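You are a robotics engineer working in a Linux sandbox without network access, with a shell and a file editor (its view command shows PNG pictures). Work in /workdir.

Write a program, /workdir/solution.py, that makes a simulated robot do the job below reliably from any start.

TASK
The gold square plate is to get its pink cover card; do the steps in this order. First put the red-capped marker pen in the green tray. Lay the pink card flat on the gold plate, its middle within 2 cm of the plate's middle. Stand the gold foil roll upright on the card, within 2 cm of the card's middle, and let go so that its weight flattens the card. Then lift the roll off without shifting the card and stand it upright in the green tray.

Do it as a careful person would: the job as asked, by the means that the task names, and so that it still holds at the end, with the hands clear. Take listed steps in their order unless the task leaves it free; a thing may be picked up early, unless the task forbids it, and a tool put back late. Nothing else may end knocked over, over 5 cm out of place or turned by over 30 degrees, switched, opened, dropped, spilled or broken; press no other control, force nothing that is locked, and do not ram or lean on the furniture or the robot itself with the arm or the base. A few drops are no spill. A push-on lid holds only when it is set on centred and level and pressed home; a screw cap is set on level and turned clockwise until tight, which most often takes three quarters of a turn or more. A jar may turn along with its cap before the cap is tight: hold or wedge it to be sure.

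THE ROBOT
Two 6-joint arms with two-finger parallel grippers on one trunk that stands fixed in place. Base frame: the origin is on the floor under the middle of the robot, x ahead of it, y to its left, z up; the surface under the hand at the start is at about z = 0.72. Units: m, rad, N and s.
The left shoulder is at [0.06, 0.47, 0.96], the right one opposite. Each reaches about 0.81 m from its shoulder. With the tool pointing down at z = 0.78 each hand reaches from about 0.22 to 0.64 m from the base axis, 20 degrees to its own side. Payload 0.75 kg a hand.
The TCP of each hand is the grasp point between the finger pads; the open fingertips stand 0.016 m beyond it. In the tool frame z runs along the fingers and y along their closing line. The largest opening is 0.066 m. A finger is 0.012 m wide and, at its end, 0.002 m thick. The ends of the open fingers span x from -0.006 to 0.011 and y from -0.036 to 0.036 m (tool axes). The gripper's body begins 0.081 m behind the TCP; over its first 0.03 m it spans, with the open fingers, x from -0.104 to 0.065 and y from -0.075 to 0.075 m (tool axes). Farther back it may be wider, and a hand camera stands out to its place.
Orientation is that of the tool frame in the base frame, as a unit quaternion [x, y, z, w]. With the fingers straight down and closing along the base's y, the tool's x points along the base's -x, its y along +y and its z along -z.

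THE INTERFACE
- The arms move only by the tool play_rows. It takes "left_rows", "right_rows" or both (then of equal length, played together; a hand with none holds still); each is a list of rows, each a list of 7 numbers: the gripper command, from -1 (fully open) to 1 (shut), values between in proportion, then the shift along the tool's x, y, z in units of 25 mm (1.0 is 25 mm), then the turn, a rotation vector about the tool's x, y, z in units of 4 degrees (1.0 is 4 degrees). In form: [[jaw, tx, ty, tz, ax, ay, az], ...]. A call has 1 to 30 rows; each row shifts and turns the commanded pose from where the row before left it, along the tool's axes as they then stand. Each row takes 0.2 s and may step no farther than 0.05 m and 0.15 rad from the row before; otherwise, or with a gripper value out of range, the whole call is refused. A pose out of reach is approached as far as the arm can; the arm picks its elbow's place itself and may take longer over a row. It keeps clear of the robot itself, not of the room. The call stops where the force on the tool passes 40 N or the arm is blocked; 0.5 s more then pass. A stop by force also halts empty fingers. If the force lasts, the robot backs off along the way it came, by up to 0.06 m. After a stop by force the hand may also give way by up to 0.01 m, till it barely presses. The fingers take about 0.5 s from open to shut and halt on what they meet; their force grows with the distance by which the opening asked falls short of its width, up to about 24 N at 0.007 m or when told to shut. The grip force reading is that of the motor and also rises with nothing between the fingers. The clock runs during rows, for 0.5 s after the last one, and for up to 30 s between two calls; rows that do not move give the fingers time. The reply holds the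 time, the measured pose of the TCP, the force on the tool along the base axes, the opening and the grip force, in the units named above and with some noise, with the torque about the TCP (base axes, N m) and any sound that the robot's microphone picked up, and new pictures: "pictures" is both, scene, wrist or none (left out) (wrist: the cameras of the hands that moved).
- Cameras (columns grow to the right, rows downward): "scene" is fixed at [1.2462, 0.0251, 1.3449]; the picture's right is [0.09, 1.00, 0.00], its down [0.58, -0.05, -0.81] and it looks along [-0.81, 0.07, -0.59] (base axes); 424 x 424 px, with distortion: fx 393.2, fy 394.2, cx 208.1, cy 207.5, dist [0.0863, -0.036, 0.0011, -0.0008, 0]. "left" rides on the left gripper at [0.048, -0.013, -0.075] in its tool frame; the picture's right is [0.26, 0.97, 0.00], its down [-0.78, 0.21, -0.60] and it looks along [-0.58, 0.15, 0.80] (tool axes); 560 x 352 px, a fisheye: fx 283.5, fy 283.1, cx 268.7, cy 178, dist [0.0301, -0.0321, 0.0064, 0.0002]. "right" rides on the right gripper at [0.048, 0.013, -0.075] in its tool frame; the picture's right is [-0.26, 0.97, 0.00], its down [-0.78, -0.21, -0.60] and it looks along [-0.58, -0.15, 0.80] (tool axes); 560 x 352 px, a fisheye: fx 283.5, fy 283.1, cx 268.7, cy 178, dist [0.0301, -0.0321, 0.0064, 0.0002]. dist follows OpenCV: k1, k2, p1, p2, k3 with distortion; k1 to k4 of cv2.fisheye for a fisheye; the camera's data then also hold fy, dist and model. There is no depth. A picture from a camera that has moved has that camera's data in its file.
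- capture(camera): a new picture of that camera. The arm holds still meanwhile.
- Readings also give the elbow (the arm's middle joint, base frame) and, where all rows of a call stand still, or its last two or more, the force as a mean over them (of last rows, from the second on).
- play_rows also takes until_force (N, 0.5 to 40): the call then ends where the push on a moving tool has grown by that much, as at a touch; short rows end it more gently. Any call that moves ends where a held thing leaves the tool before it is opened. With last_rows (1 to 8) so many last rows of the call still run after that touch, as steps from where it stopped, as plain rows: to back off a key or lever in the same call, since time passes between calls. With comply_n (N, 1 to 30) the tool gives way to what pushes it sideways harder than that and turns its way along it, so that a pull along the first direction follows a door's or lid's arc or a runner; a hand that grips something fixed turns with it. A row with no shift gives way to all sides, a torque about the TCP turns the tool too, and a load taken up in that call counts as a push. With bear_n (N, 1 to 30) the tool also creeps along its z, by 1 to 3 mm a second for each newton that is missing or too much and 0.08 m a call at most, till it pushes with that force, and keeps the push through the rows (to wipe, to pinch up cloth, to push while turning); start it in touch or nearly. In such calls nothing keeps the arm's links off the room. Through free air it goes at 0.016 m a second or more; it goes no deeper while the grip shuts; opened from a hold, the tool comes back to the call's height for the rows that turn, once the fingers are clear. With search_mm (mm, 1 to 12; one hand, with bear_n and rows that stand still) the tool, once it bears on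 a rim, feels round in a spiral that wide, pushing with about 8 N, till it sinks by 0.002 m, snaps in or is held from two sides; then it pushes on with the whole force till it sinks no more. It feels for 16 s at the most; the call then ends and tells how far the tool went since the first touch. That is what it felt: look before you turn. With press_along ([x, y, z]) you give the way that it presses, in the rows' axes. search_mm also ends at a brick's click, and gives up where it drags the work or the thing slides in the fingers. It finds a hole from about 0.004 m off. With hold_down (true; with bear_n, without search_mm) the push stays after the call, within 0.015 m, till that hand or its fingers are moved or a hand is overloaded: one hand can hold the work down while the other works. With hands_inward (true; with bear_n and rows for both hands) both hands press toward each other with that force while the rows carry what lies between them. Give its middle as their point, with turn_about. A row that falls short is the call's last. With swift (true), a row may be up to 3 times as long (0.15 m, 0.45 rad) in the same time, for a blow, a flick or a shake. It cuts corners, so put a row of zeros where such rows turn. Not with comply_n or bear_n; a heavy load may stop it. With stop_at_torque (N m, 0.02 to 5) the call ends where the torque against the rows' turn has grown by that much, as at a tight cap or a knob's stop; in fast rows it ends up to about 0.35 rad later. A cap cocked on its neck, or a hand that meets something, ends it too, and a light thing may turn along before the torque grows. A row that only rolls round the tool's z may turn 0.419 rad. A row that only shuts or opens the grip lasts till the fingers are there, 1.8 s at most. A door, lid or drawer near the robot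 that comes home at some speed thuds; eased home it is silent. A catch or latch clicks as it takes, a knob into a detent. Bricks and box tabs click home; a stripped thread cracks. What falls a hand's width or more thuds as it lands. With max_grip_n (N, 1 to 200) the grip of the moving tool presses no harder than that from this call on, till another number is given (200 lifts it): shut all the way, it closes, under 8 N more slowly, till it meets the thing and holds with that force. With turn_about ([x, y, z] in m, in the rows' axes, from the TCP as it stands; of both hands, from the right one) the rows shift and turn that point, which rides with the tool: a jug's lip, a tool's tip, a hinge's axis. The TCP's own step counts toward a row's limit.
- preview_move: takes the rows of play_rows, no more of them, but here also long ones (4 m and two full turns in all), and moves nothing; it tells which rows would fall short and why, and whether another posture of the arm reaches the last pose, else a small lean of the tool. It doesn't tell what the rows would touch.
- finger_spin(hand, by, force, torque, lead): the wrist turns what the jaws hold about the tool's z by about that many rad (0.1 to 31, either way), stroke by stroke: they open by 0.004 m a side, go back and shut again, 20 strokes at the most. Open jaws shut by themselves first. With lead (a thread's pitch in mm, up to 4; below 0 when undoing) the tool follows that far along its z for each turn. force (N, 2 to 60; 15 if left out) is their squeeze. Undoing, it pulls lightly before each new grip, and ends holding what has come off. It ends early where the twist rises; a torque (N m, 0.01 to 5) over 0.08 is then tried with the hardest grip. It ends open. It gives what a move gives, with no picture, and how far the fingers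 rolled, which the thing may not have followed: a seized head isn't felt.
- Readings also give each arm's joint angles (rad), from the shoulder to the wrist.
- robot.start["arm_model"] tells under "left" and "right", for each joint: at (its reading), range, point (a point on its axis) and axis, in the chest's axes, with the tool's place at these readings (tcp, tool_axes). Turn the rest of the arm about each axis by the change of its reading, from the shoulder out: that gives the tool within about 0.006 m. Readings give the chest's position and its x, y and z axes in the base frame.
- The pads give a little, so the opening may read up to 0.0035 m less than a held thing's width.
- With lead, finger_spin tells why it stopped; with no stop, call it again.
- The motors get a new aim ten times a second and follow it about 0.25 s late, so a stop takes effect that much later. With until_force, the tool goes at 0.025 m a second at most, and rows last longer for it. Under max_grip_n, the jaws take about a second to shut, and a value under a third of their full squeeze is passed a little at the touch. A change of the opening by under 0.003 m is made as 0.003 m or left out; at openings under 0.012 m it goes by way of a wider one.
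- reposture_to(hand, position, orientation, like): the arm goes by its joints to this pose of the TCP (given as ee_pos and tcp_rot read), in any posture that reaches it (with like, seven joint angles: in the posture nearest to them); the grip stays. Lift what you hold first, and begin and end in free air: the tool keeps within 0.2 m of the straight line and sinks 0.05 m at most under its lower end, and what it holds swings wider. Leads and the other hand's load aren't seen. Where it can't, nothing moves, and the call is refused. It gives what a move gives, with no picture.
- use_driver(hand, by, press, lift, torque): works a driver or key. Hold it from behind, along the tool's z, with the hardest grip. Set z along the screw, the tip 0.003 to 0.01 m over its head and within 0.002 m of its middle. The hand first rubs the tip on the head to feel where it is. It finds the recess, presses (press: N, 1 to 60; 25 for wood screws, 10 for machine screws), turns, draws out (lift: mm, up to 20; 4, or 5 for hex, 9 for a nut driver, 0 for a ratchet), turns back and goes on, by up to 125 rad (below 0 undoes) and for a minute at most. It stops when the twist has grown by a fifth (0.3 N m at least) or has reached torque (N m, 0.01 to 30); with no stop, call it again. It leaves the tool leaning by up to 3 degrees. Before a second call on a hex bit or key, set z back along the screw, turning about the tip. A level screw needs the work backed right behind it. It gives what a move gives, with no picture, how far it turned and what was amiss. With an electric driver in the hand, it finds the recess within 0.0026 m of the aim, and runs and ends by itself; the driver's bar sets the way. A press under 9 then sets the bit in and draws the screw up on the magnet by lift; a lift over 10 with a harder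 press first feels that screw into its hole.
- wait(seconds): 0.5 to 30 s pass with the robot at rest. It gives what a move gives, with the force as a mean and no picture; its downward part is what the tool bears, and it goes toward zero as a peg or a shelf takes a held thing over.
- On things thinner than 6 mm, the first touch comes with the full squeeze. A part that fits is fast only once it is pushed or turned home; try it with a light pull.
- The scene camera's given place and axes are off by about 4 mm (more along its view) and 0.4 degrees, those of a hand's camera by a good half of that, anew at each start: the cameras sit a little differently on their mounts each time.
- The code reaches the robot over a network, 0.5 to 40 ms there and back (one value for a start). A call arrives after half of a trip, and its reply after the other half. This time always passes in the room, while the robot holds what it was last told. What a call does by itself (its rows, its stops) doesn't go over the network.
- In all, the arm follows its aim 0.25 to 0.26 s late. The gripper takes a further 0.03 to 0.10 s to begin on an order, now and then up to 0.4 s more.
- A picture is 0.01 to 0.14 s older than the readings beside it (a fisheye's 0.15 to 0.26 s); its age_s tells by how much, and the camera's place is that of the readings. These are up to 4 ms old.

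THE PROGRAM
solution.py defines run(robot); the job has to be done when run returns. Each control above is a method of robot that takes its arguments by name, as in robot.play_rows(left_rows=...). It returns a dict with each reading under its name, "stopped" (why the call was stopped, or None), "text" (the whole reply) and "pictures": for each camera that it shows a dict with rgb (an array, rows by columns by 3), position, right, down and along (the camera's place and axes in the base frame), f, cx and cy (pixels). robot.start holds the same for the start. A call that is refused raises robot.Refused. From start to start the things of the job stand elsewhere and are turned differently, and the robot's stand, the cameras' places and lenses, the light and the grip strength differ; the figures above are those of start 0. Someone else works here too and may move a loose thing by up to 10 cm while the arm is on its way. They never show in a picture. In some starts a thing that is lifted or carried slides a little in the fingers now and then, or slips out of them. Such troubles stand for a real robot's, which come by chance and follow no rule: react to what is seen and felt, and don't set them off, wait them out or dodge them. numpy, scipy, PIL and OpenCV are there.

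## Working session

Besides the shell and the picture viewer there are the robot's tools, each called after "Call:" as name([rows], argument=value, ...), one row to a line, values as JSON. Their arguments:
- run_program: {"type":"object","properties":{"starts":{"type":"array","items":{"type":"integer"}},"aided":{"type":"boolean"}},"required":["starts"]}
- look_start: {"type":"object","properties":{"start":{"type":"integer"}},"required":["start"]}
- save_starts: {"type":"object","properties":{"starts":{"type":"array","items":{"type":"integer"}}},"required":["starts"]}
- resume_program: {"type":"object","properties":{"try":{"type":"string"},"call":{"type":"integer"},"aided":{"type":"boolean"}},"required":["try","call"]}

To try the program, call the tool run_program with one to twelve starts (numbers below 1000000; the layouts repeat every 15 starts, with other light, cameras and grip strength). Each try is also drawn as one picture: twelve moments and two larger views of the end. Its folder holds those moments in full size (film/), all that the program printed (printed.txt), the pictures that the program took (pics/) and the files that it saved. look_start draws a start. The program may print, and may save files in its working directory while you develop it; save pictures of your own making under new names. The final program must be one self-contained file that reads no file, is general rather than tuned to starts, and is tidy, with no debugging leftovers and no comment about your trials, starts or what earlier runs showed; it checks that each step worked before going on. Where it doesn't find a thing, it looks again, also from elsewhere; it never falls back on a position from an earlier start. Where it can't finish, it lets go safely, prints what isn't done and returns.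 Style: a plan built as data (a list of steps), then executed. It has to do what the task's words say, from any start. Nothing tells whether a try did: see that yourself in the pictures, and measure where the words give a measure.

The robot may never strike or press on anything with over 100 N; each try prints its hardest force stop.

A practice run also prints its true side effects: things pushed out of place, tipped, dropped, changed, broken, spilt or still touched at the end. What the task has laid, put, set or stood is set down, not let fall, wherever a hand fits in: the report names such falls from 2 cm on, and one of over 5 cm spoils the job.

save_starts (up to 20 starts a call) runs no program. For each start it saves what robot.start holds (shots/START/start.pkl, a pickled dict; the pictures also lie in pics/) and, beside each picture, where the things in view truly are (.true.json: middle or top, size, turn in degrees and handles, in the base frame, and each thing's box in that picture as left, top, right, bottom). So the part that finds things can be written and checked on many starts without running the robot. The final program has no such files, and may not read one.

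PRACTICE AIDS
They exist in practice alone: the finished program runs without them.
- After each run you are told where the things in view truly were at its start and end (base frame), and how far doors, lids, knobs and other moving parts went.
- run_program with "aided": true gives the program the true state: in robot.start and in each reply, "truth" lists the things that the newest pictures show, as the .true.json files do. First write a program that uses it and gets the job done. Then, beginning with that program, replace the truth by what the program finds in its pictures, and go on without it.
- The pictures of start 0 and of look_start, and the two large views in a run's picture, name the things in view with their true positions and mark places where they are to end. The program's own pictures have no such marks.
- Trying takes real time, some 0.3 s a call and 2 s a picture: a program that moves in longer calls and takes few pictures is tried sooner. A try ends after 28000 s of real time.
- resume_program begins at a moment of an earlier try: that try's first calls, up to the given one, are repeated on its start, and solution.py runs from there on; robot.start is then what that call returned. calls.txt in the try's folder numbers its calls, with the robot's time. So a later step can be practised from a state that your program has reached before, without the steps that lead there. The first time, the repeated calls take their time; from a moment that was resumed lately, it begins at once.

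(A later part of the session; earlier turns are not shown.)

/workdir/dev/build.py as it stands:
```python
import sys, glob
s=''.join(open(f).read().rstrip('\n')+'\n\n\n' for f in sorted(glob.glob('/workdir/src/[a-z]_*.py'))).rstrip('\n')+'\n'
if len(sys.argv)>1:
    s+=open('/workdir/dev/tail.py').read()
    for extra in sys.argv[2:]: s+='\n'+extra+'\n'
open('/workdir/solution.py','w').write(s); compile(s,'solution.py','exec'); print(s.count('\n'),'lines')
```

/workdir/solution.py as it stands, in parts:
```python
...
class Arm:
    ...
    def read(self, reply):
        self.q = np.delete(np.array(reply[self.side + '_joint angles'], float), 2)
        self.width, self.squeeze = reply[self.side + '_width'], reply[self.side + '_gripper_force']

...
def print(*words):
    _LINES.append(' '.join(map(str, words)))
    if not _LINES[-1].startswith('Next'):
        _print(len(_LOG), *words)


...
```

```bash
cd /workdir && cat src/c_arm* src/d_planner* | head -c 29500
```

```text
# ---------------------------------------------------------------- an arm

SHOULDER, WRIST = 1, 4
STRAIGHT_WRIST = 0.28
# An arm that has been stopped more often than this is taken to have no way on.
STOPS = 6
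# Friction and weight leave a joint this far from its aim after it has risen (first row) or fallen (second row).
BARE_PLAY = np.array([[-3, 3, -4, -5, -2, -3], [3, 35, 10, 5, 8, 3]]) / 1000
LOAD_PLAY = np.array([[0, 22, 4, 0, 0, 0], [0, 45, 8, 0, 0, 0]]) / 1000
SAME_ERROR = np.r_[deg([1.0, 1.0, 1.5, 2.5, 2.5, 3.0]), 0.008, 0.008]
LOCAL_ERROR = np.r_[0.0025, 0.0025, 0.0025, deg([0.6, 0.6, 0.6])]


class Arm:
    """An arm's six joints, its moves, and what is known of how far its readings are off.

    The error has fourteen numbers: an offset for each joint, a level shift against the scene camera, and a
    shift and turn that hold only near the place where they were found.
    """

    def __init__(self, robot, side):
        self.robot, self.side = robot, side
        start, model = robot.start, robot.start['arm_model'][side]
        points = np.array(model['point'])
        upper = points[3] - points[1]
        self.shoulder = start['chest position'] + points[1]
        self.lengths = norm(np.array([upper, points[5] - points[3], model['tcp'] - points[5]]))
        self.crank = np.arctan2(np.cross(UP, upper) @ model['axis'][1], upper[2]) - model['at'][1]
        self.sense = np.sign(model['axis'][0][2])
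        self.limits = np.delete(model['range'], 2, 0).T
        self.read(start)
        self.aim, self.opening = self.q - BARE_PLAY.mean(0) / 2, OPEN
        self.play = self.bare_play = BARE_PLAY
        self.stopped_at = []
        self.error, self.doubt = np.zeros(14), np.diag(np.r_[SAME_ERROR, LOCAL_ERROR] ** 2)
        self.checked_at = self.pose
        shift = self.sensitivity()[:3] * (np.arange(14) < 6)
        gain = self.doubt @ shift.T @ np.linalg.inv(shift @ self.doubt @ shift.T + 0.006 ** 2 * np.eye(3))
        self.doubt -= gain @ shift @ self.doubt
        self.given_mount = self.chain(self.q)[2].inv() @ picture_pose(start['pictures'][side])
        self.mount, self.mount_scores = self.given_mount, 0.0
        self.find_mount(start['pictures'][side])

    # ---- kinematics

    def chain(self, q):
        """The elbow, the wrist and the tool's pose at these joint angles."""
        a, b, c, d, e, f = np.moveaxis(q, -1, 0)
        base = rot_z(self.sense * a)
        elbow = self.shoulder + self.lengths[0] * (base @ rot_y(b + self.crank))[..., 2]
        forearm = base @ rot_y(b + c)
        wrist = elbow + self.lengths[1] * forearm[..., 2]
        R = forearm @ rot_z(self.sense * d) @ rot_y(e) @ rot_z(self.sense * f)
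        return elbow, wrist, Pose(wrist + self.lengths[2] * R[..., 2], R)

    def pose_at(self, q, error=None):
        """Where the tool truly is when the joints read so."""
        error = self.error if error is None else error
        return self.chain(q + error[:6])[2].moved(error[8:11] + [*error[6:8], 0], error[11:])

    @property
    def pose(self):
        return self.pose_at(self.q)

    @property
    def branch(self):
        return np.sign(self.q[WRIST])

    def solve(self, pose, branch):
        """The readings that truly give these poses, the wrist bent to one side; NaN where out of reach."""
        pose = pose.moved(-self.error[8:11] - [*self.error[6:8], 0], -self.error[11:])
        upper, fore, hand = self.lengths
        wrist = pose.p - hand * pose.R[..., 2] - self.shoulder
        turn, out, up, far = bearing(wrist), norm(wrist[..., :2]), wrist[..., 2], norm(wrist)
        cosine = (upper ** 2 + far ** 2 - fore ** 2) / (2 * upper * far)
        lean = np.arctan2(out, up) - np.arccos(np.where(np.abs(cosine) < 1, cosine, np.nan))
        slope = np.arctan2(out - upper * np.sin(lean), up - upper * np.cos(lean))
        M = np.swapaxes(rot_z(turn) @ rot_y(slope), -1, -2) @ pose.R
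        side = np.asarray(branch)[..., None]
        q = np.stack([self.sense * turn, lean - self.crank, slope - lean + self.crank,
                      self.sense * bearing(side * M[..., :, 2]), branch * np.arccos(np.clip(M[..., 2, 2], -1, 1)),
                      self.sense * bearing(side * M[..., 2, :] * [-1, 1, 1])], -1)
        return q - self.error[:6]

    def strain(self, q, heft=0.0):
        """The cost of postures near a limit, a straight elbow or a straight wrist; infinite for those past it.

        Near a straight elbow the joints' friction reads as a great force on the tool, the more so with a load.
        Postures in which the arm has been stopped cost more, too.
        """
        spare = np.minimum(q - self.limits[0], self.limits[1] - q) * [1, 3, 1, 1, 1, 1]
        elbow, wrist = q[..., 2] - self.crank, np.abs(q[..., WRIST])
        cost = (excess(spare, 0.5, -0.4).sum(-1) + excess(wrist, 0.7, -0.35) + 0.03 * q[..., 3] ** 2
                + excess(elbow, 0.9, -0.5) + excess(elbow, 0.62 + 0.22 * heft, -0.06) + excess(elbow, 2.3, 0.3))
        cost += sum(4 * np.exp(-(norm(q - posture) / 0.5) ** 2) for posture in self.stopped_at)
        return np.where((spare.min(-1) > 0.1) & (elbow > 0.25) & (wrist > STRAIGHT_WRIST + 0.04), cost, np.inf)

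    def at_height(self, q, height):
        """The same postures with the shoulder turned so that the tool is at this height."""
        q = np.array(q)
        for _ in range(3):
            tool = self.pose_at(q).p
            q[..., SHOULDER] += (tool[..., 2] - height) / np.maximum(apart(tool, self.shoulder), 0.2)
        return q

    def bodies(self):
        """Convex bodies that cover the arm; the first four are the fingers."""
        elbow, wrist, _ = self.chain(self.q + self.error[:6])
        joint = 0.045 * unit(block((-1, 0, 1), (-1, 0, 1), (-1, 0, 1)))
        links = [np.vstack([a + joint, b + joint]) for a, b in ((self.shoulder, elbow), (elbow, wrist))]
        return [self.pose.place(part) for part in finger_parts(self.width) + HAND_BODY] + links

    # ---- the error in the readings

    def sensitivity(self):
        pose = self.pose
        return np.array([self.pose_at(self.q, self.error + 1e-4 * e).offset(pose) for e in np.eye(14)]).T / 1e-4

    def expected(self):
        """The hand's pose and its slack, once the local error has faded with the way gone since the last look."""
        way = self.pose.offset(self.checked_at)
        kept = np.r_[np.ones(8), np.full(6, 0.93 * np.exp(-norm(way[:3]) / 0.2 - norm(way[3:])))]
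        self.error = kept * self.error
        self.doubt = np.outer(kept, kept) * self.doubt + np.diag((1 - kept ** 2) * np.r_[SAME_ERROR, LOCAL_ERROR] ** 2)
        self.checked_at, H = self.pose, self.sensitivity()
        return self.pose, H @ self.doubt @ H.T

    def correct(self, found, slack_left):
        """Take in where a picture shows the hand to be; False, and more doubt, if that is hard to believe."""
        H = self.sensitivity()
        expected = H @ self.doubt @ H.T
        surprise = found.offset(self.pose)
        if surprise @ np.linalg.solve(expected, surprise) > 60:
            self.doubt = self.doubt + np.diag(np.r_[SAME_ERROR, LOCAL_ERROR] ** 2) / 4
            return False
        gain = self.doubt @ H.T @ np.linalg.inv(expected)
        self.error = self.error + gain @ surprise
        self.error[8:] += found.offset(self.pose)
        self.doubt = self.doubt - gain @ (expected - slack_left) @ gain.T
        return True

    def find_mount(self, picture):
        if self.width > OPEN - 0.001:
            self.mount_scores = self.mount_scores + finger_contrast(picture, self.given_mount)
            self.mount = self.given_mount.moved(MOUNT_SHIFTS[self.mount_scores.argmax()])

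    # ---- moves

    @property
    def caution(self):
        """How many times slower the arm travels for having been stopped."""
        return min(1 + len(self.stopped_at), 3)

    def read(self, reply):
        self.q = np.delete(np.array(reply[self.side + '_joint angles'], float), 2)
        self.width, self.squeeze = reply[self.side + '_width'], reply[self.side + '_gripper_force']

    def call(self, control, **arguments):
        try:
            reply = getattr(self.robot, control)(**arguments)
        except self.robot.Refused as refusal:
            raise Trouble(f'the {self.side} arm refused a move: {refusal}') from None
        self.read(reply)
        if reply['stopped'] or 'out of reach' in reply['text']:
            self.aim = self.q
            if 'left the tool' not in reply['text']:
                self.stopped_at.append(self.q)
                if control == 'play_rows':
                    self.relax()
            kind = DeadEnd if len(self.stopped_at) > STOPS else Trouble
            raise kind(f"the {self.side} arm stopped: {reply['stopped'] or 'out of reach'}")

    def reposture(self, aim):
        tool = self.chain(aim)[2]
        self.call('reposture_to', hand=self.side, position=tool.p.tolist(),
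                  orientation=Rotation.from_matrix(tool.R).as_quat().tolist(), like=np.insert(aim, 2, 0).tolist())
        self.aim = aim

    def relax(self):
        """Command the arm to where it is, so that it presses on nothing and its commanded pose is known."""
        self.reposture(self.q - self.play.mean(0))

    def play_aims(self, aims, openings):
        """Send the commanded joint angles and openings as rows of the tool's own steps."""
        rows, before = [], self.aim
        for aim, opening in zip(aims, openings):
            way = self.chain(aim)[2].offset(self.chain(before)[2])
            pieces = int(max(norm(way[:3]) / 0.045, norm(way[3:]) / 0.135)) + 1
            for after in np.linspace(before, aim, pieces + 1)[1:]:
                step = (self.chain(before)[2].inv() @ self.chain(after)[2]).offset(Pose())
                rows.append((after, opening, [1 - 2 * opening / OPEN, *step[:3] / 0.025, *step[3:] / deg(4)]))
                before = after
        for first in range(0, len(rows), 30):
            batch = rows[first:first + 30]
            self.call('play_rows', **{self.side + '_rows': [[float(v) for v in row] for _, _, row in batch]})
            self.aim, self.opening, _ = batch[-1]

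    def follow(self, path, opening=None):
        """Go through joint angles, leading each joint by its play, and learn that play from where they end."""
        lag, aims = self.q - self.aim, []
        for before, q in zip([self.q, *path], path):
            lag = np.clip(lag - 20 * (q - before), *self.play)
            aims.append(q - lag)
        self.play_aims(aims, np.linspace(self.opening, self.opening if opening is None else opening, len(aims) + 1)[1:])
        led = lag == self.play
        self.play = np.sort(self.play + np.clip(self.q - path[-1], -0.015, 0.015) * (0.35 * led.any(0) + 0.4 * led), 0)

    def line(self, start, end, step):
        """Joint angles along a straight line of the tool."""
        way = end.offset(start)
        shares = eased(max(norm(way[:3]) / step, norm(way[3:]) / (5 * step)))
        return np.array([self.solve(start.moved(share * way[:3], share * way[3:]), self.branch) for share in shares])

    def move(self, pose, step=0.015, within=np.inf, opening=None, free=True, via=()):
        """Move the tool along straight lines, then trim till it is within that distance of the pose.

        What a move teaches of the joints' play is kept only if it is made in free air.
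        """
        corners, play = [self.pose, *via, pose], self.play
        path = np.vstack([self.line(start, end, step) for start, end in zip(corners, corners[1:])])
        if not (np.all((path > self.limits[0]) & (path < self.limits[1])) and np.abs(path[:, WRIST]).min() > 0.15
                and np.abs(np.diff([self.q, *path], axis=0)).max() < 1):
            raise Trouble(f'the {self.side} arm cannot go straight to where it should')
        self.follow(path, opening)
        for _ in range(3):
            if norm(self.pose.p - pose.p) > within:
                self.follow(path[-1:])
        if not free:
            self.play = play

    def burden(self, heft):
        """Allow for a load's weight in the joints' play."""
        self.bare_play = self.play
        self.play = self.play + heft * apart(self.pose.p, self.shoulder) * LOAD_PLAY

    def unburden(self):
        self.play = self.bare_play

    def sweep(self, path):
        """Follow a long path; where it takes the wrist through straight, the arm gets past that by its joints."""
        bent = np.flatnonzero(np.abs(path[:, WRIST]) > STRAIGHT_WRIST)
        here, there = (bent[(path[bent, WRIST] * self.branch > 0) == same] for same in (True, False))
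        if len(here):
            self.follow(path[:here[-1] + 1])
        if len(there):
            self.reposture(path[there[0]])
            self.follow(path[there[0]:])

    def set_opening(self, opening, rows=1):
        if opening != self.opening:
            self.play_aims([self.aim] * (rows + 1), [*np.linspace(self.opening, opening, rows + 1)[1:], opening])


def eased(steps):
    """Shares of a way, about that many steps long, that set out and arrive gently."""
    shares = np.linspace(0, 1, int(1.3 * steps) + 3)[1:]
    return 0.3 * shares + 0.7 * shares ** 2 * (3 - 2 * shares)


# ---------------------------------------------------------------- ways to hold and to set down each thing

def pen_grips(things, arm):
    """Across the barrel, the fingertips just short of its underside."""
    along, heading, dip, lean, roll = block((-0.035, -0.02, 0, 0.02, 0.035), (0, np.pi), deg([90, 78, 67, 58, 50, 43]),
                                            deg(range(-30, 31, 10)), (0, np.pi)).T
    R = rot_x(lean) @ pointing(heading, dip, roll)
    hands = Pose(np.outer(along, [1, 0, 0]), R) @ Pose([-PAD[0], 0, 0])
    tips = hands.place(finger_points(0.026))[..., 2].min(1)
    hands = hands.moved(((0.002 - SHAPES['pen'].half[2] - tips) / R[:, 2, 2])[:, None] * R[..., 2])
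    return things['pen'] @ hands, (along / 0.03) ** 2 + (lean / deg(12)) ** 2 + excess(dip, deg(80), -deg(35))


def card_grips(things, arm):
    """By its faces where it overhangs, the fingers nearly level and the camera above the card."""
    end, along, across, heading, dip = block((-1, 1), (0.039, 0.045, 0.051), (-0.018, -0.009, 0, 0.009, 0.018),
                                             deg(range(-90, 91, 10)), deg([6, 11])).T
    tip, back = np.c_[-along, across], -np.c_[np.cos(heading), np.sin(heading)]
    depth = ((SHAPES['card'].half[:2] - tip * np.sign(back)) / np.maximum(np.abs(back), 1e-6)).min(1)
    card = things['card'] @ Pose(R=rot_z((end < 0) * np.pi))
    hands = card @ Pose(np.c_[tip, 0 * end], pointing(heading, dip, arm.sense * np.pi / 2)) @ Pose([-PAD[0], 0, -0.016])
    if 'roll' in things:
        far_rim = ((things['roll'].p - hands.p) * unit(hands.R[..., 2] * [1, 1, 0])).sum(1) + SHAPES['roll'].half[0]
        hands.p[:, 2] = things['card'].p[2] + np.maximum(far_rim, 0.016) * np.tan(dip) + 0.001
    cost = (1.2 * np.sin(heading) ** 2 + 0.6 * np.sin(2 * heading) ** 2 + excess(depth, 0.024, 0.012)
            + excess(depth, 0.018, -0.006) + dip + 0.3 * (np.abs(across) + along) / 0.02)
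    return hands, np.where(things['card'].p[2] > TABLE + 0.05, cost, np.inf)


def roll_grips(things, arm):
    """Across its diameter: standing, above its middle, so that it hangs straight; lying, aslant from one end."""
    roll = things['roll']
    if on_end(roll):
        heading, dip, spin = block(deg(range(0, 360, 10)), deg([20, 28, 36, 45, 52, 60, 70, 80, 90]), (0, np.pi)).T
        hands = Pose(roll.p + 0.014 * UP, pointing(heading, dip, spin)) @ Pose(-PAD)
        return hands, ((dip - deg(65)) / deg(35)) ** 2 + excess(dip, deg(45), -deg(15)) + 0.3 * spin
    end, back, dip, lean, spin = block((0, np.pi), (0.005, 0.02), deg(range(15, 91, 5)), deg(range(-40, 41, 10)),
                                       (0, np.pi)).T
    pads = Pose(np.outer(back, [-1, 0, 0]), rot_x(lean) @ pointing(0, dip, spin))
    hands = Pose(roll.p, rot_z(bearing(roll.R[:, 2]) + end)) @ pads @ Pose(-PAD - 0.002 * UP)
    clear = hands.place(finger_points(OPEN))[..., 2].min(1) > span('roll', roll)[0] + 0.003
    return hands, np.where(clear, (lean / deg(25)) ** 2 + excess(back, 0.005, 0.009), np.inf)


def seated(name, inside):
    """A thing's pose in the tool frame once the jaws have centred it and squared it to their faces."""
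    axis, middle = inside.R[:, AXIS.get(name, 2)], inside.p * [1, 0, 1]
    if name == 'roll':
        return Pose(middle, rot_y(np.arctan2(axis[0], axis[2])))
    squared = unit(axis * [1, 0, 1]) if name == 'pen' else np.array([0, np.sign(axis[1]), 0])
    return Pose(middle, rotation(np.cross(axis, squared)) @ inside.R)


def as_it_rests(rests, costs, things):
    return rests, costs


def spun(rests, costs, things):
    """The pen may be set down turned about its own length."""
    index, turn = block(range(len(costs)), deg([0, -12, 12, -24, 24])).T
    index = index.astype(int)
    return rests[index] @ Pose(R=rot_x(turn)), costs[index] + (turn / deg(21)) ** 2


def leaned(rests, costs, things):
    """The card is brought down tilted, on its far edge, as the hand is too deep to hold it level so low."""
    index, side, tilt = block(range(len(costs)), range(4), deg([26, 30, 35, 41])).T
    index, half = index.astype(int), SHAPES['card'].half
    outward = rot_z(side * np.pi / 2)
    edge = outward[..., 0] * half
    R = outward @ rot_y(tilt) @ np.swapaxes(outward, 1, 2)
    cards = rests[index] @ Pose(edge, R) @ Pose(-edge)
    points = cards.place(block(np.linspace(-1, 1, 21), np.linspace(-1, 1, 13), [-1]) * half)
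    plate = things['plate']
    over_plate = gap_from_above('plate', plate, points) < 0.002
    spare = (points[..., 2] - np.where(over_plate, span('plate', plate)[1], TABLE)).min(1)
    return cards.moved(-spare[:, None] * UP), costs[index] + ((tilt - deg(24)) / deg(12)) ** 2


# opening: on the way in and out; widths: what a true hold reads; heft: its weight, in rolls; press: how far past its
# place the soft arm is led to be sure that it is borne; slide: how far it may shift along and about the tool's axes.
Handling = namedtuple('Handling', 'grips attitudes opening widths heft press slide')
HANDLING = {
    'pen': Handling(pen_grips, spun, 0.040, (0.011, 0.022), 0.0, 0.001, np.r_[0.001, 0.0007, 0.001, deg([2, 3, 2])]),
    'card': Handling(card_grips, leaned, OPEN, (0.0004, 0.0035), 0.0, 0.0,
                     np.r_[0.003, 0.001, 0.003, deg([1.5, 6, 1.5])]),
    'roll': Handling(roll_grips, as_it_rests, OPEN, (0.048, 0.060), 1.0, 0.004,
                     np.r_[0.0015, 0.0007, 0.0015, deg([1.5, 4, 1.5])]),
}
APPROACH, HOVER = 0.08, 0.025


def backed_off(name, hands, distance):
    """The hand drawn back from a thing that it has let go: level from under the card, else steeply upward."""
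    return hands.moved(-distance * unit(hands.R[..., 2] * [1, 1, 0 if name == 'card' else 1.6]))


# ---------------------------------------------------------------- places: resting poses with their costs

def standing(name, spots, yaws, tilts=(0,)):
    index, yaw, tilt = block(range(len(spots)), yaws, tilts).T
    height = np.where(tilt == 0, SHAPES[name].half[2], SHAPES[name].half[0])
    return Pose(spots[index.astype(int)] + np.outer(height, UP), rot_z(yaw) @ rot_y(tilt))


def on_middle_of(bearer, things, name, arm):
    rests = standing(name, np.array([[*things[bearer].p[:2], span(bearer, things[bearer])[1]]]), deg(range(0, 360, 8)))
    return rests, excess(room_round(name, rests, things, bearer, 'plate'), 0.02, -0.015)


def inside_tray(things, name, arm):
    tray = things['tray']
    spots = tray.place(block(np.linspace(-0.072, 0.072, 9), np.linspace(-0.038, 0.038, 5), [TRAY_FLOOR - tray.p[2]]))
    rests = standing(name, spots, tray.yaw + deg(range(0, 360, 15)))
    room = room_round(name, rests, things)
    cost = excess(room, 0.028, -0.016)
    if name == 'pen':
        cost += 0.6 * np.clip(1 - np.abs(((tray.p - rests.p) * rests.R[..., 1]).sum(1)) / 0.04, 0, 1)
    fits = (room > 0.009) & in_tray(things, rests.place(BODY[name])).all(1)
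    return rests[fits], cost[fits]


def within_reach_of(taker, footprints, busy, things, name, arm):
    """Empty table from which an arm can take a thing on. The table is sure to be there between where things stood.

    A roll that has toppled and cannot be stood up at once may be laid down with its top end toward that arm.
    """
    taker, tree, sides = taker or arm, KDTree(busy[:, :2]), ConvexHull(footprints[:, :2]).equations

    def outside(points):
        return (points[:, :2] @ sides[:, :2].T + sides[:, 2]).max(1)

    toppled = name == 'roll' and not upright(things[name])
    step = 0.025 if toppled else 0.015
    spots = block(np.arange(0.2, 0.7, step), np.arange(-0.75, 0.75, step), [TABLE])
    spots = spots[(outside(spots) < 0.01) & (apart(spots, taker.shoulder) < 0.69) & (apart(spots, arm.shoulder) < 0.72)
                  & (tree.query(spots[:, :2])[0] > 0.03)]
    rests = standing(name, spots, deg(range(0, 360, 15)), deg([0, 90, -90] if toppled else [0]))
    outward = unit((rests.p - taker.shoulder) * [1, 1, 0])
    reach = 0.59 + 0.09 * (rests.R[..., 0] * outward).sum(1) ** 4 if name == 'pen' else 0.69
    spare = reach - apart(rests.p, taker.shoulder)
    room = np.minimum(tree.query(rests.place(SURFACE[name])[..., :2])[0].min(1), tree.query(rests.p[:, :2])[0] - 0.025)
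    cost = (excess(spare, 0.07, -0.05) + excess(outside(rests.p), -0.04, 0.035) + excess(room, 0.035, -0.02)
            + excess(room_round(name, rests, things), 0.06, -0.04) + 2 * apart(rests.p, things[name].p)
            + (rests.R[:, 2, 2] < 0.5) * (4 + 3 * (1 + (rests.R[..., 2] * outward).sum(1)) ** 2))
    fits = (spare > 0) & (room > 0.006)
    return rests[fits], cost[fits]


# ---------------------------------------------------------------- choosing among them

def room_to(things, points, *ignored):
    """The least distance of each set of points from the things and from the shelf on the robot's stand."""
    shelf = np.stack([points[..., 0] - 0.19, np.abs(points[..., 1]) - 0.6, points[..., 2] - 0.83], -1)
    gaps = [gap(name, pose, points) for name, pose in things.items() if name not in ignored]
    return np.min(gaps + [norm(np.maximum(shelf, 0))], 0).min(-1)


def room_round(name, poses, things, *ignored):
    return room_to(things, poses.place(SURFACE[name]), name, *ignored)


def hand_room(hands, opening, things, name):
    """The room round the hand; its fingers may come up to the named thing and down to the table."""
    body = hands.place(BODY_POINTS)
    return np.minimum.reduce([room_to(things, hands.place(finger_points(opening)), name), room_to(things, body) - 0.004,
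                              body[..., 2].min(-1) - TABLE - 0.004])


def cramped(room):
    return np.where(room > 0.006, excess(room, 0.022, -0.012), np.inf)


def cheapest(costs, added, bound=np.inf):
    """The index and total of the cheapest choice, working out the added cost only where it can matter."""
    order, best = np.argsort(costs), None
    for first in range(0, len(order), 40):
        batch = order[first:first + 40]
        batch = batch[costs[batch] < bound]
        if len(batch) == 0:
            break
        totals = costs[batch] + added(batch)
        if totals.min() < bound:
            best, bound = batch[totals.argmin()], totals.min()
    return best, bound


def choose_release(arm, branch, start, name, inside, targets, things, bound=np.inf, inertia=0.25):
    """The best pose for the hand that holds a thing so to set it down, or None, and its cost."""
    poses, costs = targets
    hands = poses @ inside.inv()
    usable = hands.R[:, 2, 2] < -0.2
    hands, costs = hands[usable], costs[usable]
    q = arm.solve(hands, branch)
    costs = costs + arm.strain(q, HANDLING[name].heft) + inertia * norm(np.nan_to_num(q) - start)
    others = {other: pose for other, pose in things.items() if other != name}

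    def added(batch):
        hand = hands[batch]
        ways = [backed_off(name, hand, 0.03), backed_off(name, hand, 0.065), hand.moved(HOVER * UP)]
        postures = [arm.solve(way, branch) for way in ways]
        strain = np.max([arm.strain(p) + 1e3 * (np.abs(p - q[batch]).max(1) > 1) for p in postures], 0)
        opening, bearer = HANDLING[name].opening, 'plate' if name == 'card' else None
        return 0.5 * strain + cramped(np.min([hand_room(way, opening, others, bearer) for way in [hand, *ways[:2]]], 0))

    best, cost = cheapest(costs, added, bound)
    return None if best is None else hands[best], cost


# rest: where the thing is to come to rest.
Route = namedtuple('Route', 'cost arm branch grip place rest', defaults=[None] * 5)
NO_ROUTE = Route(60.0)


def choose_route(arm, name, place, things):
    """The best grip by which this arm can take a thing to a place."""
    handling, best = HANDLING[name], NO_ROUTE
    targets = handling.attitudes(*place(things, name, arm), things=things)
    grips, grip_costs = handling.grips(things, arm)
    ways = [grips, grips @ Pose([0, 0, -APPROACH / 2]), grips @ Pose([0, 0, -APPROACH]), grips.moved(HOVER * UP)]
    choices = []
    for branch in (1, -1):
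        postures = np.array([arm.solve(way, branch) for way in ways])
        costs = grip_costs + arm.strain(postures[0], handling.heft) + 0.5 * arm.strain(postures[1:]).max(0)
        usable = np.flatnonzero(np.isfinite(costs) & (np.ptp(postures, axis=0).max(1) < 1))
        costs = costs[usable] + cramped(np.min([hand_room(way[usable], handling.opening, things, name)
                                                for way in ways[:3]], 0, initial=1.0))
        choices += [(cost, branch, i, postures[0, i]) for cost, i in zip(costs, usable)]
    for cost, branch, i, q in sorted(choices, key=lambda choice: choice[0]):
        if cost >= best.cost:
            break
        inside = seated(name, grips[i].inv() @ things[name])
        release, more = choose_release(arm, branch, q, name, inside, targets, things, best.cost - cost)
        if release is not None:
            best = Route(cost + more, arm, branch, grips[i], place, release @ inside)
    return best


def nudge_ends(things, ahead):
    """For a push on the card's edge in that direction: where the fingertips set out and stop, and what it gains."""
    card, plate = things['card'], things['plate']
    foot, miss, steps = [*card.p[:2], TABLE + 0.001], (plate.p - card.p) * [1, 1, 0], np.arange(-0.12, 0.05, 0.001)
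    start, touch, blocked = (steps[gap_from_above(name, things[name], foot + np.outer(steps, ahead)) < room].min(
        initial=1.0) for name, room in (('card', 0.016), ('card', 0.005), ('plate', 0.007)))
    way = np.clip(min(ahead @ miss, blocked - touch), 0, 0.03)
    return foot + np.outer([start, touch + way], ahead), norm(miss) - norm(miss - way * ahead)


def fingertips_on(spot, R):
    """The hand, turned so, with its shut fingertips standing on a spot."""
    hands = Pose(spot - R @ TIP, R)
    return hands.moved((spot[2] - hands.place(finger_points(0.0))[..., 2].min(-1))[..., None] * UP)


Nudge = namedtuple('Nudge', 'cost arm start ahead')


def plan_nudge(arm, things, aside):
    """The best way for this arm to push the card toward the plate's middle, aiming past it by that angle."""
    ahead = rot_z(aside) @ unit((things['plate'].p - things['card'].p) * [1, 1, 0])
    ends, gain = nudge_ends(things, ahead)
    heading, dip, spin = block(deg(range(0, 360, 15)), deg([90, 75, 60, 50, 40]), (0, np.pi)).T
    R, others = pointing(heading, dip, spin), {name: pose for name, pose in things.items() if name != 'card'}
    ways = [fingertips_on(spot + lift * UP, R) for spot in ends for lift in (0, APPROACH)]
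    postures = np.array([arm.solve(way, 1) for way in ways])
    costs = (arm.strain(postures).max(0) + 1e3 * (np.ptp(postures, axis=0).max(1) > 1) + excess(dip, deg(80), -deg(25))
             + cramped(np.min([hand_room(way, 0.0, others, 'plate') for way in ways], 0)))
    return Nudge(costs.min() + 0.1 / max(gain - 0.002, 1e-6), arm, ways[0][costs.argmin()], ahead)


# A path may be bent aside at the waist, or drawn in or out at the elbow.
DETOURS = [np.r_[waist, 0, elbow, 0, 0, 0] for waist, elbow in ((0, 0), (0, 0.15), (0.08, 0), (-0.08, 0), (0, -0.1))]


def choose_path(arm, goal, things, load):
    """Joint angles from here to the goal, no higher than is needed to clear all things; load is in the tool frame."""
    points = np.vstack([finger_points(max(arm.width, arm.opening)), BODY_POINTS, load])
    margin = 0.02 if len(load) else 0.035
    ends = np.array([arm.q, goal])
    heights = arm.pose_at(ends).p[:, 2]

    def room(q):
        placed = arm.pose_at(q).place(points)
        return np.minimum(room_to(things, placed), placed[..., 2].min(-1) - TABLE - 0.005)

    def steps(a, b):
        way = norm(np.diff(arm.pose_at(np.linspace(a, b, 9)).p, axis=0)).sum()
        return arm.caution * max(way / 0.03, np.abs(b - a)[3:].sum() / 0.11, np.abs(b - a).max() / 0.1)

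    start_room, goal_room = np.minimum(room(ends) - 0.005, margin)
    best, best_spare = None, -np.inf
    tops = np.arange(0.95 if goal[WRIST] * arm.branch < 0 else min(heights.min(), 1.05), 1.12, 0.015)
    for detour, top in itertools.product(DETOURS, tops):
        a, b = arm.at_height(ends + detour, np.maximum(heights, top))
        shares = eased(steps(a, b))
        across = arm.at_height(a + np.outer(shares, b - a), np.maximum(heights[0] + shares * np.diff(heights), top))
        up, do
```

```bash
cd /workdir && cat src/c_arm* src/d_planner* | tail -c +29501; cat src/e_job*
```

```text
wn = (np.linspace(c, d, int(steps(c, d) * 1.5 + 1.5))[1:] for c, d in ((arm.q, a), (b, goal)))
        path = np.vstack([up, across, down, goal])
        tool = arm.pose_at(path).p
        needed = np.minimum(start_room + 0.25 * norm(tool - arm.pose.p), goal_room + 0.25 * norm(tool - tool[-1]))
        spare = (room(path) - np.minimum(needed, margin)).min()
        if spare >= 0:
            return path
        if spare > best_spare:
            best, best_spare = path, spare
    if best_spare < -0.01:
        raise Trouble(f'the {arm.side} arm has no free way')
    return best


# ---------------------------------------------------------------- seeing and handling the things

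# inside, gripped: the thing's pose in the tool frame as last seen, and as the jaws closed; place: where it is to go.
Load = namedtuple('Load', 'arm name inside gripped place')
# So many more edge points must bear out a long slide in the fingers before it is believed.
SLIDE_COST = 15
# What it costs, in the planner's measure, to set a thing down on the way and grip it anew.
RELAY_COST = 3


class Job:
    """The two arms, the model of the table, what is in hand, and what has fallen from it and is yet to be set down."""

    def __init__(self, robot):
        self.robot, self.arms = robot, [Arm(robot, side) for side in ('left', 'right')]
        self.things, self.doubtful, self.load, self.fallen = {}, set(SHAPES), None, None
        self.footprints, self.busy = np.zeros((0, 3)), True

    def other(self, arm):
        return self.arms[arm is self.arms[0]]

    # ---- looking

    def scene_view(self):
        picture = self.robot.capture(camera='scene')['pictures']['scene']
        return View(picture, picture_pose(picture), [body for arm in self.arms for body in arm.bodies()])

    def hand_view(self, arm):
        picture = self.robot.capture(camera=arm.side)['pictures'][arm.side]
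        arm.find_mount(picture)
        return View(picture, arm.pose @ arm.mount, arm.bodies()[:4] + self.other(arm).bodies(), arm.mount)

    def track(self, name, views):
        """Whether a resting thing shows near where it was or, if it does not look right there, anywhere else."""
        old, amiss = self.things.get(name), False
        raised = old and on_roll(name, old)
        for view in views if old else ():
            pose, share, match = rested(view, name, old, self.things, ROLL_TOP if raised else None)
            if share > 0.2 and match > 0.65:
                self.things[name] = old if view.mount and pose.near(old, 0.02, deg(15)) else pose
                return True
            amiss |= view.mount is None and self.question(name, view, self.things)
        things = {other: pose for other, pose in self.things.items() if not (raised and other == 'roll')}
        for view in views if name in self.doubtful else views[:int(amiss)]:
            pose = search(view, name, things)
            if pose:
                share, match = views[0].evidence(name, {**self.things, name: pose})
                if share < 0.4 or match > 0.2:
                    self.things[name] = pose
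                    return True
        return False

    def question(self, name, view, poses):
        """Whether a thing's place is in sight; it is put in doubt if the thing is not there."""
        share, match = view.evidence(name, poses)
        if share > 0.4 and match < 0.3:
            self.doubtful.add(name)
        return share > 0.4

    def under_card(self, name):
        things = self.things
        return name in things and 'card' in things and gap_from_above('card', things['card'], things[name].p) < 0

    def infer_hidden(self, name):
        """Whether a thing that does not show is under the card, where it is put if it has to be there."""
        card, under = self.things['card'], self.under_card(name)
        if not under and (name == 'roll' or name in self.doubtful):
            self.things[name], under = Pose([*card.p[:2], TABLE + SHAPES[name].half[2]], card.R), True
        return under

    def look(self, arm=None):
        """Bring the model up to date from the scene camera and, given an arm, from its hand's camera too."""
        hand, doubt = arm.expected() if arm else (None, None)
        views = [self.scene_view()] + ([self.hand_view(arm)] if arm else [])
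        held = self.load.name if self.load else None
        if held:
            self.things[held] = self.load.arm.pose @ self.load.inside
        seen = {name for name in SHAPES if name != held and self.track(name, views)}
        if 'card' in seen:
            bearer = 'roll' if on_roll('card', self.things['card']) else 'plate'
            if bearer not in seen | {held} and self.infer_hidden(bearer):
                seen.add(bearer)
        poses = self.locate(arm, hand, doubt, views, held) if arm else self.things
        if arm:
            for name in set(self.things) - seen - {held}:
                self.question(name, views[1], poses)
            self.things.update({name: poses[name] for name in self.things if name in seen or name == held})
            if held:
                self.load = self.load._replace(inside=poses['hand'].inv() @ poses[held])
        if 'roll' in seen:
            self.tell_ends(views, poses)
        self.doubtful -= seen
        return views[0]

    def tell_ends(self, views, poses):
        """The roll's outline is the same either way round: turn it over in the model if its core says so."""
        if sum(view.shows_core(poses) * near_end(poses['roll'], view.seen_from(poses)) for view in views) < 0:
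            self.things['roll'] = self.things['roll'] @ Pose(R=rot_x(np.pi))

    def locate(self, arm, hand, doubt, views, held):
        """Fit the hand to the things, then all together. A load has slid only if that explains the pictures better."""
        coarse, fine = (20, 15, 10, 7, 5, 4), (4, 3, 2, 1.5, 1, 1)
        resting = {name: resting_slack(name, pose, 0.006, 3) for name, pose in self.things.items()}
        if self.under_card('plate'):
            resting['plate'] = resting['plate'] / 30
        downhill, trials = np.r_[unit(-hand.R[2] * [1, 0, 1]), 0, 0, 0], []
        for drop in (0, 0.01, 0.02, 0.03) if held else (0,):
            prior, slacks = {**self.things, 'hand': hand}, {'hand': doubt}
            if held:
                prior[held] = prior[held].moved(drop * hand.R @ downhill[:3])
            starts = [fit(views, prior, slacks, coarse, held).poses]
            if held:
                slacks[held] = np.diag(HANDLING[held].slide ** 2) + 0.003 ** 2 * np.outer(downhill, downhill)
                starts.append(fit(views, prior, slacks, coarse, held, starts[0]).poses)
            fits = [fit(views, prior, {**resting, **slacks}, fine, held, start) for start in starts]
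            trials += [(found.score - SLIDE_COST * (drop > 0), found) for found in fits]
        _, best = max(trials, key=lambda trial: trial[0])
        if not arm.correct(best.poses['hand'], best.slacks['hand']):
            raise Trouble(f'the {arm.side} hand does not see the things where they should be')
        return best.poses

    def take_stock(self):
        """Draw the arms back and look; while a thing's place is in doubt, look again, then from elsewhere."""
        for arm in self.arms:
            self.perch(arm, 0)
        if self.doubtful:
            self.look()
        self.busy = clutter(self.look(), self.things, self.busy)
        for turn, arm in itertools.product(deg([-35, 0, -65, 35]), self.arms):
            if self.doubtful:
                self.perch(arm, turn)
                self.look(arm)
                self.perch(arm, 0)
        if self.doubtful:
            raise DeadEnd('not found: ' + ', '.join(self.doubtful))
        points = np.vstack([pose.place(BODY[name]) for name, pose in self.things.items()])
        self.footprints = np.vstack([self.footprints, points[points[:, 2] < TABLE + 0.012]])

    # ---- moving about

    def travel(self, arm, pose, branch):
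        goal, things, load = arm.solve(pose, branch), self.things, np.zeros((0, 3))
        if not np.isfinite(goal).all():
            raise Trouble(f'the {arm.side} arm does not reach that far')
        if self.load:
            things = {name: pose for name, pose in things.items() if name != self.load.name}
            load = self.load.inside.place(SURFACE[self.load.name])
        arm.sweep(choose_path(arm, goal, things, load))

    def perch(self, arm, turn):
        """Draw an arm back above its stand, turned outward by that much, its camera overlooking the table."""
        heading = turn * np.sign(arm.shoulder[1])
        spot = arm.shoulder * [1, 1, 0] + rot_z(heading) @ [0.25, 0, 1.0]
        pose = Pose(spot, pointing(heading, np.pi / 2))
        if not pose.near(arm.pose, 0.05, deg(15)):
            self.travel(arm, pose, 1)
        arm.set_opening(OPEN)

    def spare_place(self, taker=None):
        return partial(within_reach_of, taker, self.footprints, TABLE_SPOTS[self.busy])

    # ---- taking and setting down

    def carry(self, name, place):
        """Take a thing to its place or, where that is hard, to a spot from which an arm can take it on with ease."""
        route = min((choose_route(arm, name, place, self.things) for arm in self.arms), key=lambda route: route.cost)
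        cost = route.cost
        for arm, taker in itertools.product(self.arms, self.arms) if cost > RELAY_COST + 1 and name != 'card' else ():
            first = choose_route(arm, name, self.spare_place(taker), self.things)
            if first.cost + RELAY_COST < cost:
                second = choose_route(taker, name, place, {**self.things, name: first.rest})
                if first.cost + RELAY_COST + second.cost < cost:
                    route, cost = first, first.cost + RELAY_COST + second.cost
        if route is NO_ROUTE:
            self.fallen = None
            raise DeadEnd(f'no way to take the {name} to its place')
        self.pick(name, route)
        self.put(route.place)

    def lay(self, name, place):
        """Carry the card from the top of the roll; one that lies askew is cleared of the roll and nudged home."""
        card, roll, plate = (self.things[thing] for thing in (name, 'roll', 'plate'))
        if on_roll(name, card):
            self.carry(name, place)
        elif gap_from_above('plate', plate, card.place(SURFACE[name])).min() > 0:
            raise DeadEnd('the card lies off the plate, where it cannot be taken up')
        elif gap_from_above(name, card, np.linspace(roll.p, roll.p + card.p - plate.p, 5)).min() < 0.04:
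            self.carry('roll', self.spare_place())
        else:
            while self.card_miss() > 0.01:
                self.nudge_card()

    def card_miss(self):
        if self.doubtful & {'card', 'plate'}:
            raise Trouble('the card or the plate is no longer where it was')
        return apart(self.things['card'].p, self.things['plate'].p)

    def nudge_card(self):
        """Push the card a short way by its edge, which puts no load on the plate, and see that it has come nearer."""
        nudge = min((plan_nudge(arm, self.things, aside) for arm in self.arms for aside in deg(range(-60, 61, 15))),
                    key=lambda nudge: nudge.cost)
        if nudge.cost > NO_ROUTE.cost:
            raise DeadEnd('no way to nudge the card')
        arm = nudge.arm
        self.perch(self.other(arm), 0)
        self.travel(arm, nudge.start.moved(APPROACH * UP), 1)
        self.look(arm)
        before = self.card_miss()
        start, end = (fingertips_on(spot, nudge.start.R) for spot in nudge_ends(self.things, nudge.ahead)[0])
        if apart(start.p, nudge.start.p) > 0.02:
            raise Trouble('the card is no longer where it was')
        arm.set_opening(0.0)
        arm.move(start.moved(0.015 * UP), step=0.01, within=0.003)
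        self.doubtful.add('card')
        back = end.moved(-0.01 * nudge.ahead)
        arm.move(back.moved(APPROACH * UP), step=0.005, free=False, via=[start, end, back.moved(0.003 * UP)])
        arm.set_opening(OPEN)
        self.look(arm)
        if self.card_miss() > before - 0.002:
            raise DeadEnd('the card gets no nearer to the middle of the plate')

    def pick(self, name, route):
        arm, approach = route.arm, route.grip @ Pose([0, 0, -APPROACH])
        self.travel(arm, approach, route.branch)
        try:
            self.grip(name, route)
        except Trouble:
            arm.set_opening(HANDLING[name].opening)
            arm.move(approach)
            raise
        arm.move(arm.pose.moved(HOVER * UP), step=0.01, within=0.012)
        self.check_load()
        if name != 'card' and not self.load.inside.near(self.load.gripped, 0.014, deg(20)):
            self.set_down_below()
            raise Trouble(f'the {name} has slid in the fingers and is to be gripped anew')

    def grip(self, name, route):
        """Close in on a thing by stages, looking before each, and shut the jaws on it."""
        arm, hold = route.arm, self.things[name].inv() @ route.grip
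        for distance, within in ((APPROACH, 0.008), (0.045, 0.003), (0.0, 0.002), (0.0, 0.002)):
            self.look(arm)
            grip = self.things[name] @ hold
            if name in self.doubtful or not grip.near(route.grip, 0.02, deg(12)):
                raise Trouble(f'the {name} is no longer where it was')
            pose = grip @ Pose([0, 0, -distance])
            if not pose.near(arm.pose, within, deg(4)):
                arm.move(pose, step=0.01, within=within, opening=HANDLING[name].opening, free=distance > 0)
        inside = seated(name, arm.pose.inv() @ self.things[name])
        arm.set_opening(0.0, rows=3)
        if not holds(arm, name):
            raise Trouble(f'the fingers did not get hold of the {name}')
        self.load, self.fallen = Load(arm, name, inside, inside, route.place), None
        self.doubtful.add(name)
        arm.burden(HANDLING[name].heft)

    def check_load(self):
        if not holds(self.load.arm, self.load.name):
            raise Trouble(f'the {self.load.name} has slipped out')
        self.look(self.load.arm)

    def aim_release(self, place, inertia):
        """The hand's pose at which the load rests on its place."""
        arm, name, inside, *_ = self.load
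        targets = HANDLING[name].attitudes(*place(self.things, name, arm), things=self.things)
        release, _ = choose_release(arm, arm.branch, arm.q, name, inside, targets, self.things, inertia=inertia)
        if release is None:
            raise Trouble(f'the {name} cannot be set down there as it is held')
        return release

    def put(self, place):
        """Carry the load to just over its place, aim again from there, and set it down."""
        arm, release = self.load.arm, self.aim_release(place, 0.25)
        for _ in range(5):
            self.travel(arm, release.moved(HOVER * UP), arm.branch)
            self.check_load()
            release = self.aim_release(place, 4.0)
            if release.moved(HOVER * UP).near(arm.pose, 0.015, deg(10)):
                return self.set_down(release)
        raise Trouble(f'the place for the {self.load.name} does not stay put')

    def set_down(self, release):
        """Lower the load till it is borne, which is early if the soft arm stays above its aim, and let go."""
        arm, name, *_ = self.load
        above = release.moved(0.012 * UP)
        if arm.pose.p[2] > above.p[2]:
            arm.move(above, step=0.008, within=0.002)
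        if arm.pose.p[2] < above.p[2] + 0.005:
            arm.move(release.moved(-HANDLING[name].press * UP), step=0.004, free=False)
        if arm.pose.p[2] > release.p[2] + 0.008:
            arm.relax()
        self.let_go()

    def set_down_below(self):
        arm, name, inside, *_ = self.load
        pose = arm.pose @ inside
        self.set_down(arm.pose.moved((support(name, pose.p, self.things) - span(name, pose)[0]) * UP))

    def let_go(self):
        """Open as far as the fingertips stay clear, draw the hand back, and see how the thing has come to rest."""
        arm, name, inside, *_ = self.load
        floor = support(name, (arm.pose @ inside).p, self.things)
        openings = np.linspace(min(arm.width + 0.012, OPEN), HANDLING[name].opening, 20)
        clear = [opening for opening in openings if arm.pose.place(finger_points(opening))[:, 2].min() > floor + 0.004]
        arm.set_opening(max(clear, default=openings[0]), rows=4)
        self.forget_load()
        arm.move(backed_off(name, arm.pose, 0.065), step=0.008)
        self.look(arm)

    def forget_load(self):
        """From now on the load is looked for where it comes to rest under the hand."""
        arm, name, inside, *_ = self.load
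        pose = levelled(name, arm.pose @ inside)
        self.things[name], self.load = set_on(support(name, pose.p, self.things), name, pose), None
        arm.unburden()

    def unload(self):
        """After trouble, set down what is still in hand: on its place, on empty table, or else right where it is."""
        if not self.load:
            return
        arm, name, *_, place = self.load
        for way_out in [partial(self.put, place)] * 3 + [partial(self.put, self.spare_place()), self.set_down_below,
                                                         self.let_go]:
            try:
                if self.load and holds(arm, name):
                    way_out()
                elif self.load:
                    self.forget_load()
                    self.fallen = None if name == 'card' else name
                    arm.set_opening(0.012)
                    arm.relax()
            except Trouble as trouble:
                print(trouble)


def holds(arm, name):
    least, most = HANDLING[name].widths
    return arm.opening == 0 and least < arm.width < most


# ---------------------------------------------------------------- the plan

def is_in_tray(name, things):
    ends = things[name].place(np.outer([-1, 1], SHAPES[name].half * np.eye(3)[AXIS[name]]))
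    return in_tray(things, ends).all() and (name != 'roll' or upright(things[name]))


def is_centred_on(bearer, name, things):
    pose, below = things[name], things[bearer]
    borne = abs(span(name, pose)[0] - span(bearer, below)[1]) < 0.005
    return borne and upright(pose) and apart(pose.p, below.p) < 0.016


# lasts: whether the step's result has to hold to the end.
Step = namedtuple('Step', 'words action thing place is_done lasts')
PLAN = [
    Step('put the marker pen in the tray', Job.carry, 'pen', inside_tray, is_in_tray, lasts=True),
    Step('lay the card on the plate', Job.lay, 'card',
         partial(on_middle_of, 'plate'), partial(is_centred_on, 'plate'), lasts=True),
    Step('stand the roll on the card', Job.carry, 'roll',
         partial(on_middle_of, 'card'), partial(is_centred_on, 'card'), lasts=False),
    Step('stand the roll in the tray', Job.carry, 'roll', inside_tray, is_in_tray, lasts=True),
]
ATTEMPTS, DEAD_ENDS = 36, 4


def first_undone(reached, job):
    """The number of the step to do next; a lasting result that no longer holds takes the job back to its step."""
    for number, step in enumerate(PLAN):
        if (step.lasts or number >= reached) and (step.thing == job.fallen or not step.is_done(step.thing, job.things)):
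            return number
    return len(PLAN)


def run(robot):
    job, reached, dead_ends = Job(robot), 0, 0
    for _ in range(ATTEMPTS):
        try:
            job.take_stock()
            reached = first_undone(reached, job)
            if reached == len(PLAN):
                return print('The job is done.')
            step = PLAN[reached]
            print('Next:', step.words)
            step.action(job, step.thing, step.place)
        except Trouble as trouble:
            print(trouble)
            job.unload()
            dead_ends += isinstance(trouble, DeadEnd)
            if dead_ends == DEAD_ENDS:
                break
    print('Not done:', '; '.join(step.words for step in PLAN[reached:]))
```

```bash
cd /workdir && python3 dev/build.py && python3 - <<'E'
import ast,re,collections
s=open('solution.py').read()
t=ast.parse(s)
defs=set()
for n in ast.walk(t):
    if isinstance(n,(ast.FunctionDef,ast.ClassDef)): defs.add(n.name)
for n in t.body:
    if isinstance(n,ast.Assign):
        for x in ast.walk(n):
            if isinstance(x,ast.Name) and isinstance(x.ctx,ast.Store): defs.add(x.id)
    if isinstance(n,(ast.Import,ast.ImportFrom)):
        for a in n.names: defs.add(a.asname or a.name)
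used=collections.Counter()
for n in ast.walk(t):
    if isinstance(n,ast.Name) and isinstance(n.ctx,ast.Load): used[n.id]+=1
    if isinstance(n,ast.Attribute) and isinstance(n.ctx,ast.Load): used[n.attr]+=1
print('unused:',[d for d in defs if not used[d] and not d.startswith('__')])
# unused locals / args
for f in ast.walk(t):
    if isinstance(f,ast.FunctionDef):
        st={x.id for x in ast.walk(f) if isinstance(x,ast.Name) and isinstance(x.ctx,ast.Store)}|{a.arg for a in f.args.args}
        ld={x.id for x in ast.walk(f) if isinstance(x,ast.Name) and isinstance(x.ctx,ast.Load)}
        u=st-ld-{'_','self'}
        if u: print(f.name,u)
at={x.attr for x in ast.walk(t) if isinstance(x,ast.Attribute) and isinstance(x.ctx,ast.Store)}
print('attrs unused',[a for a in at if not used[a]])
print(re.findall(r'open\(|truth|pickle|imwrite|start \d|trial[s]? ',s))
E
tail -25 solution.py; md5sum solution.py
```

```text
1668 lines
unused: ['_', 'run']
pen_grips {'arm'}
roll_grips {'arm'}
as_it_rests {'things'}
spun {'things'}
on_middle_of {'arm'}
inside_tray {'arm'}
attrs unused ['squeeze']
['trial ', 'trials ', 'trials ']
    """The number of the step to do next; a lasting result that no longer holds takes the job back to its step."""
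    for number, step in enumerate(PLAN):
        if (step.lasts or number >= reached) and (step.thing == job.fallen or not step.is_done(step.thing, job.things)):
            return number
    return len(PLAN)


def run(robot):
    job, reached, dead_ends = Job(robot), 0, 0
    for _ in range(ATTEMPTS):
        try:
            job.take_stock()
            reached = first_undone(reached, job)
            if reached == len(PLAN):
                return print('The job is done.')
            step = PLAN[reached]
            print('Next:', step.words)
            step.action(job, step.thing, step.place)
        except Trouble as trouble:
            print(trouble)
            job.unload()
            dead_ends += isinstance(trouble, DeadEnd)
            if dead_ends == DEAD_ENDS:
                break
    print('Not done:', '; '.join(step.words for step in PLAN[reached:]))
102e1dc0c57e362faee6ce8ef787753f  solution.py
```

```bash
cd /workdir && python3 - <<'E'
p='src/c_arm.py'; s=open(p).read()
a="        self.width, self.squeeze = reply[self.side + '_width'], reply[self.side + '_gripper_force']\n"
assert a in s
s=s.replace(a,"        self.width = reply[self.side + '_width']\n"); open(p,'w').write(s)
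E
grep -n squeeze src/* dev/tail.py; python3 dev/build.py && md5sum solution.py && cp solution.py dev/final_a.py
```

```text
dev/tail.py:72:    _say(f'move {arm.side} to {(pose.p * 1000).round()} err {e[:3] * 1000} {np.degrees(e[3:])} w {arm.width * 1000:.1f}/{arm.squeeze} play {(arm.play[:, 1:3] * 1000).round().ravel()}')
dev/tail.py:83:_wrap(Arm, 'set_opening', lambda arm, dt, opening, rows=1: opening != OPEN and _say(f'jaw {opening * 1000:.0f} -> {arm.width * 1000:.1f}/{arm.squeeze}'))
1668 lines
6d8b15c2d5d3071b481e7381391675ad  solution.py
```

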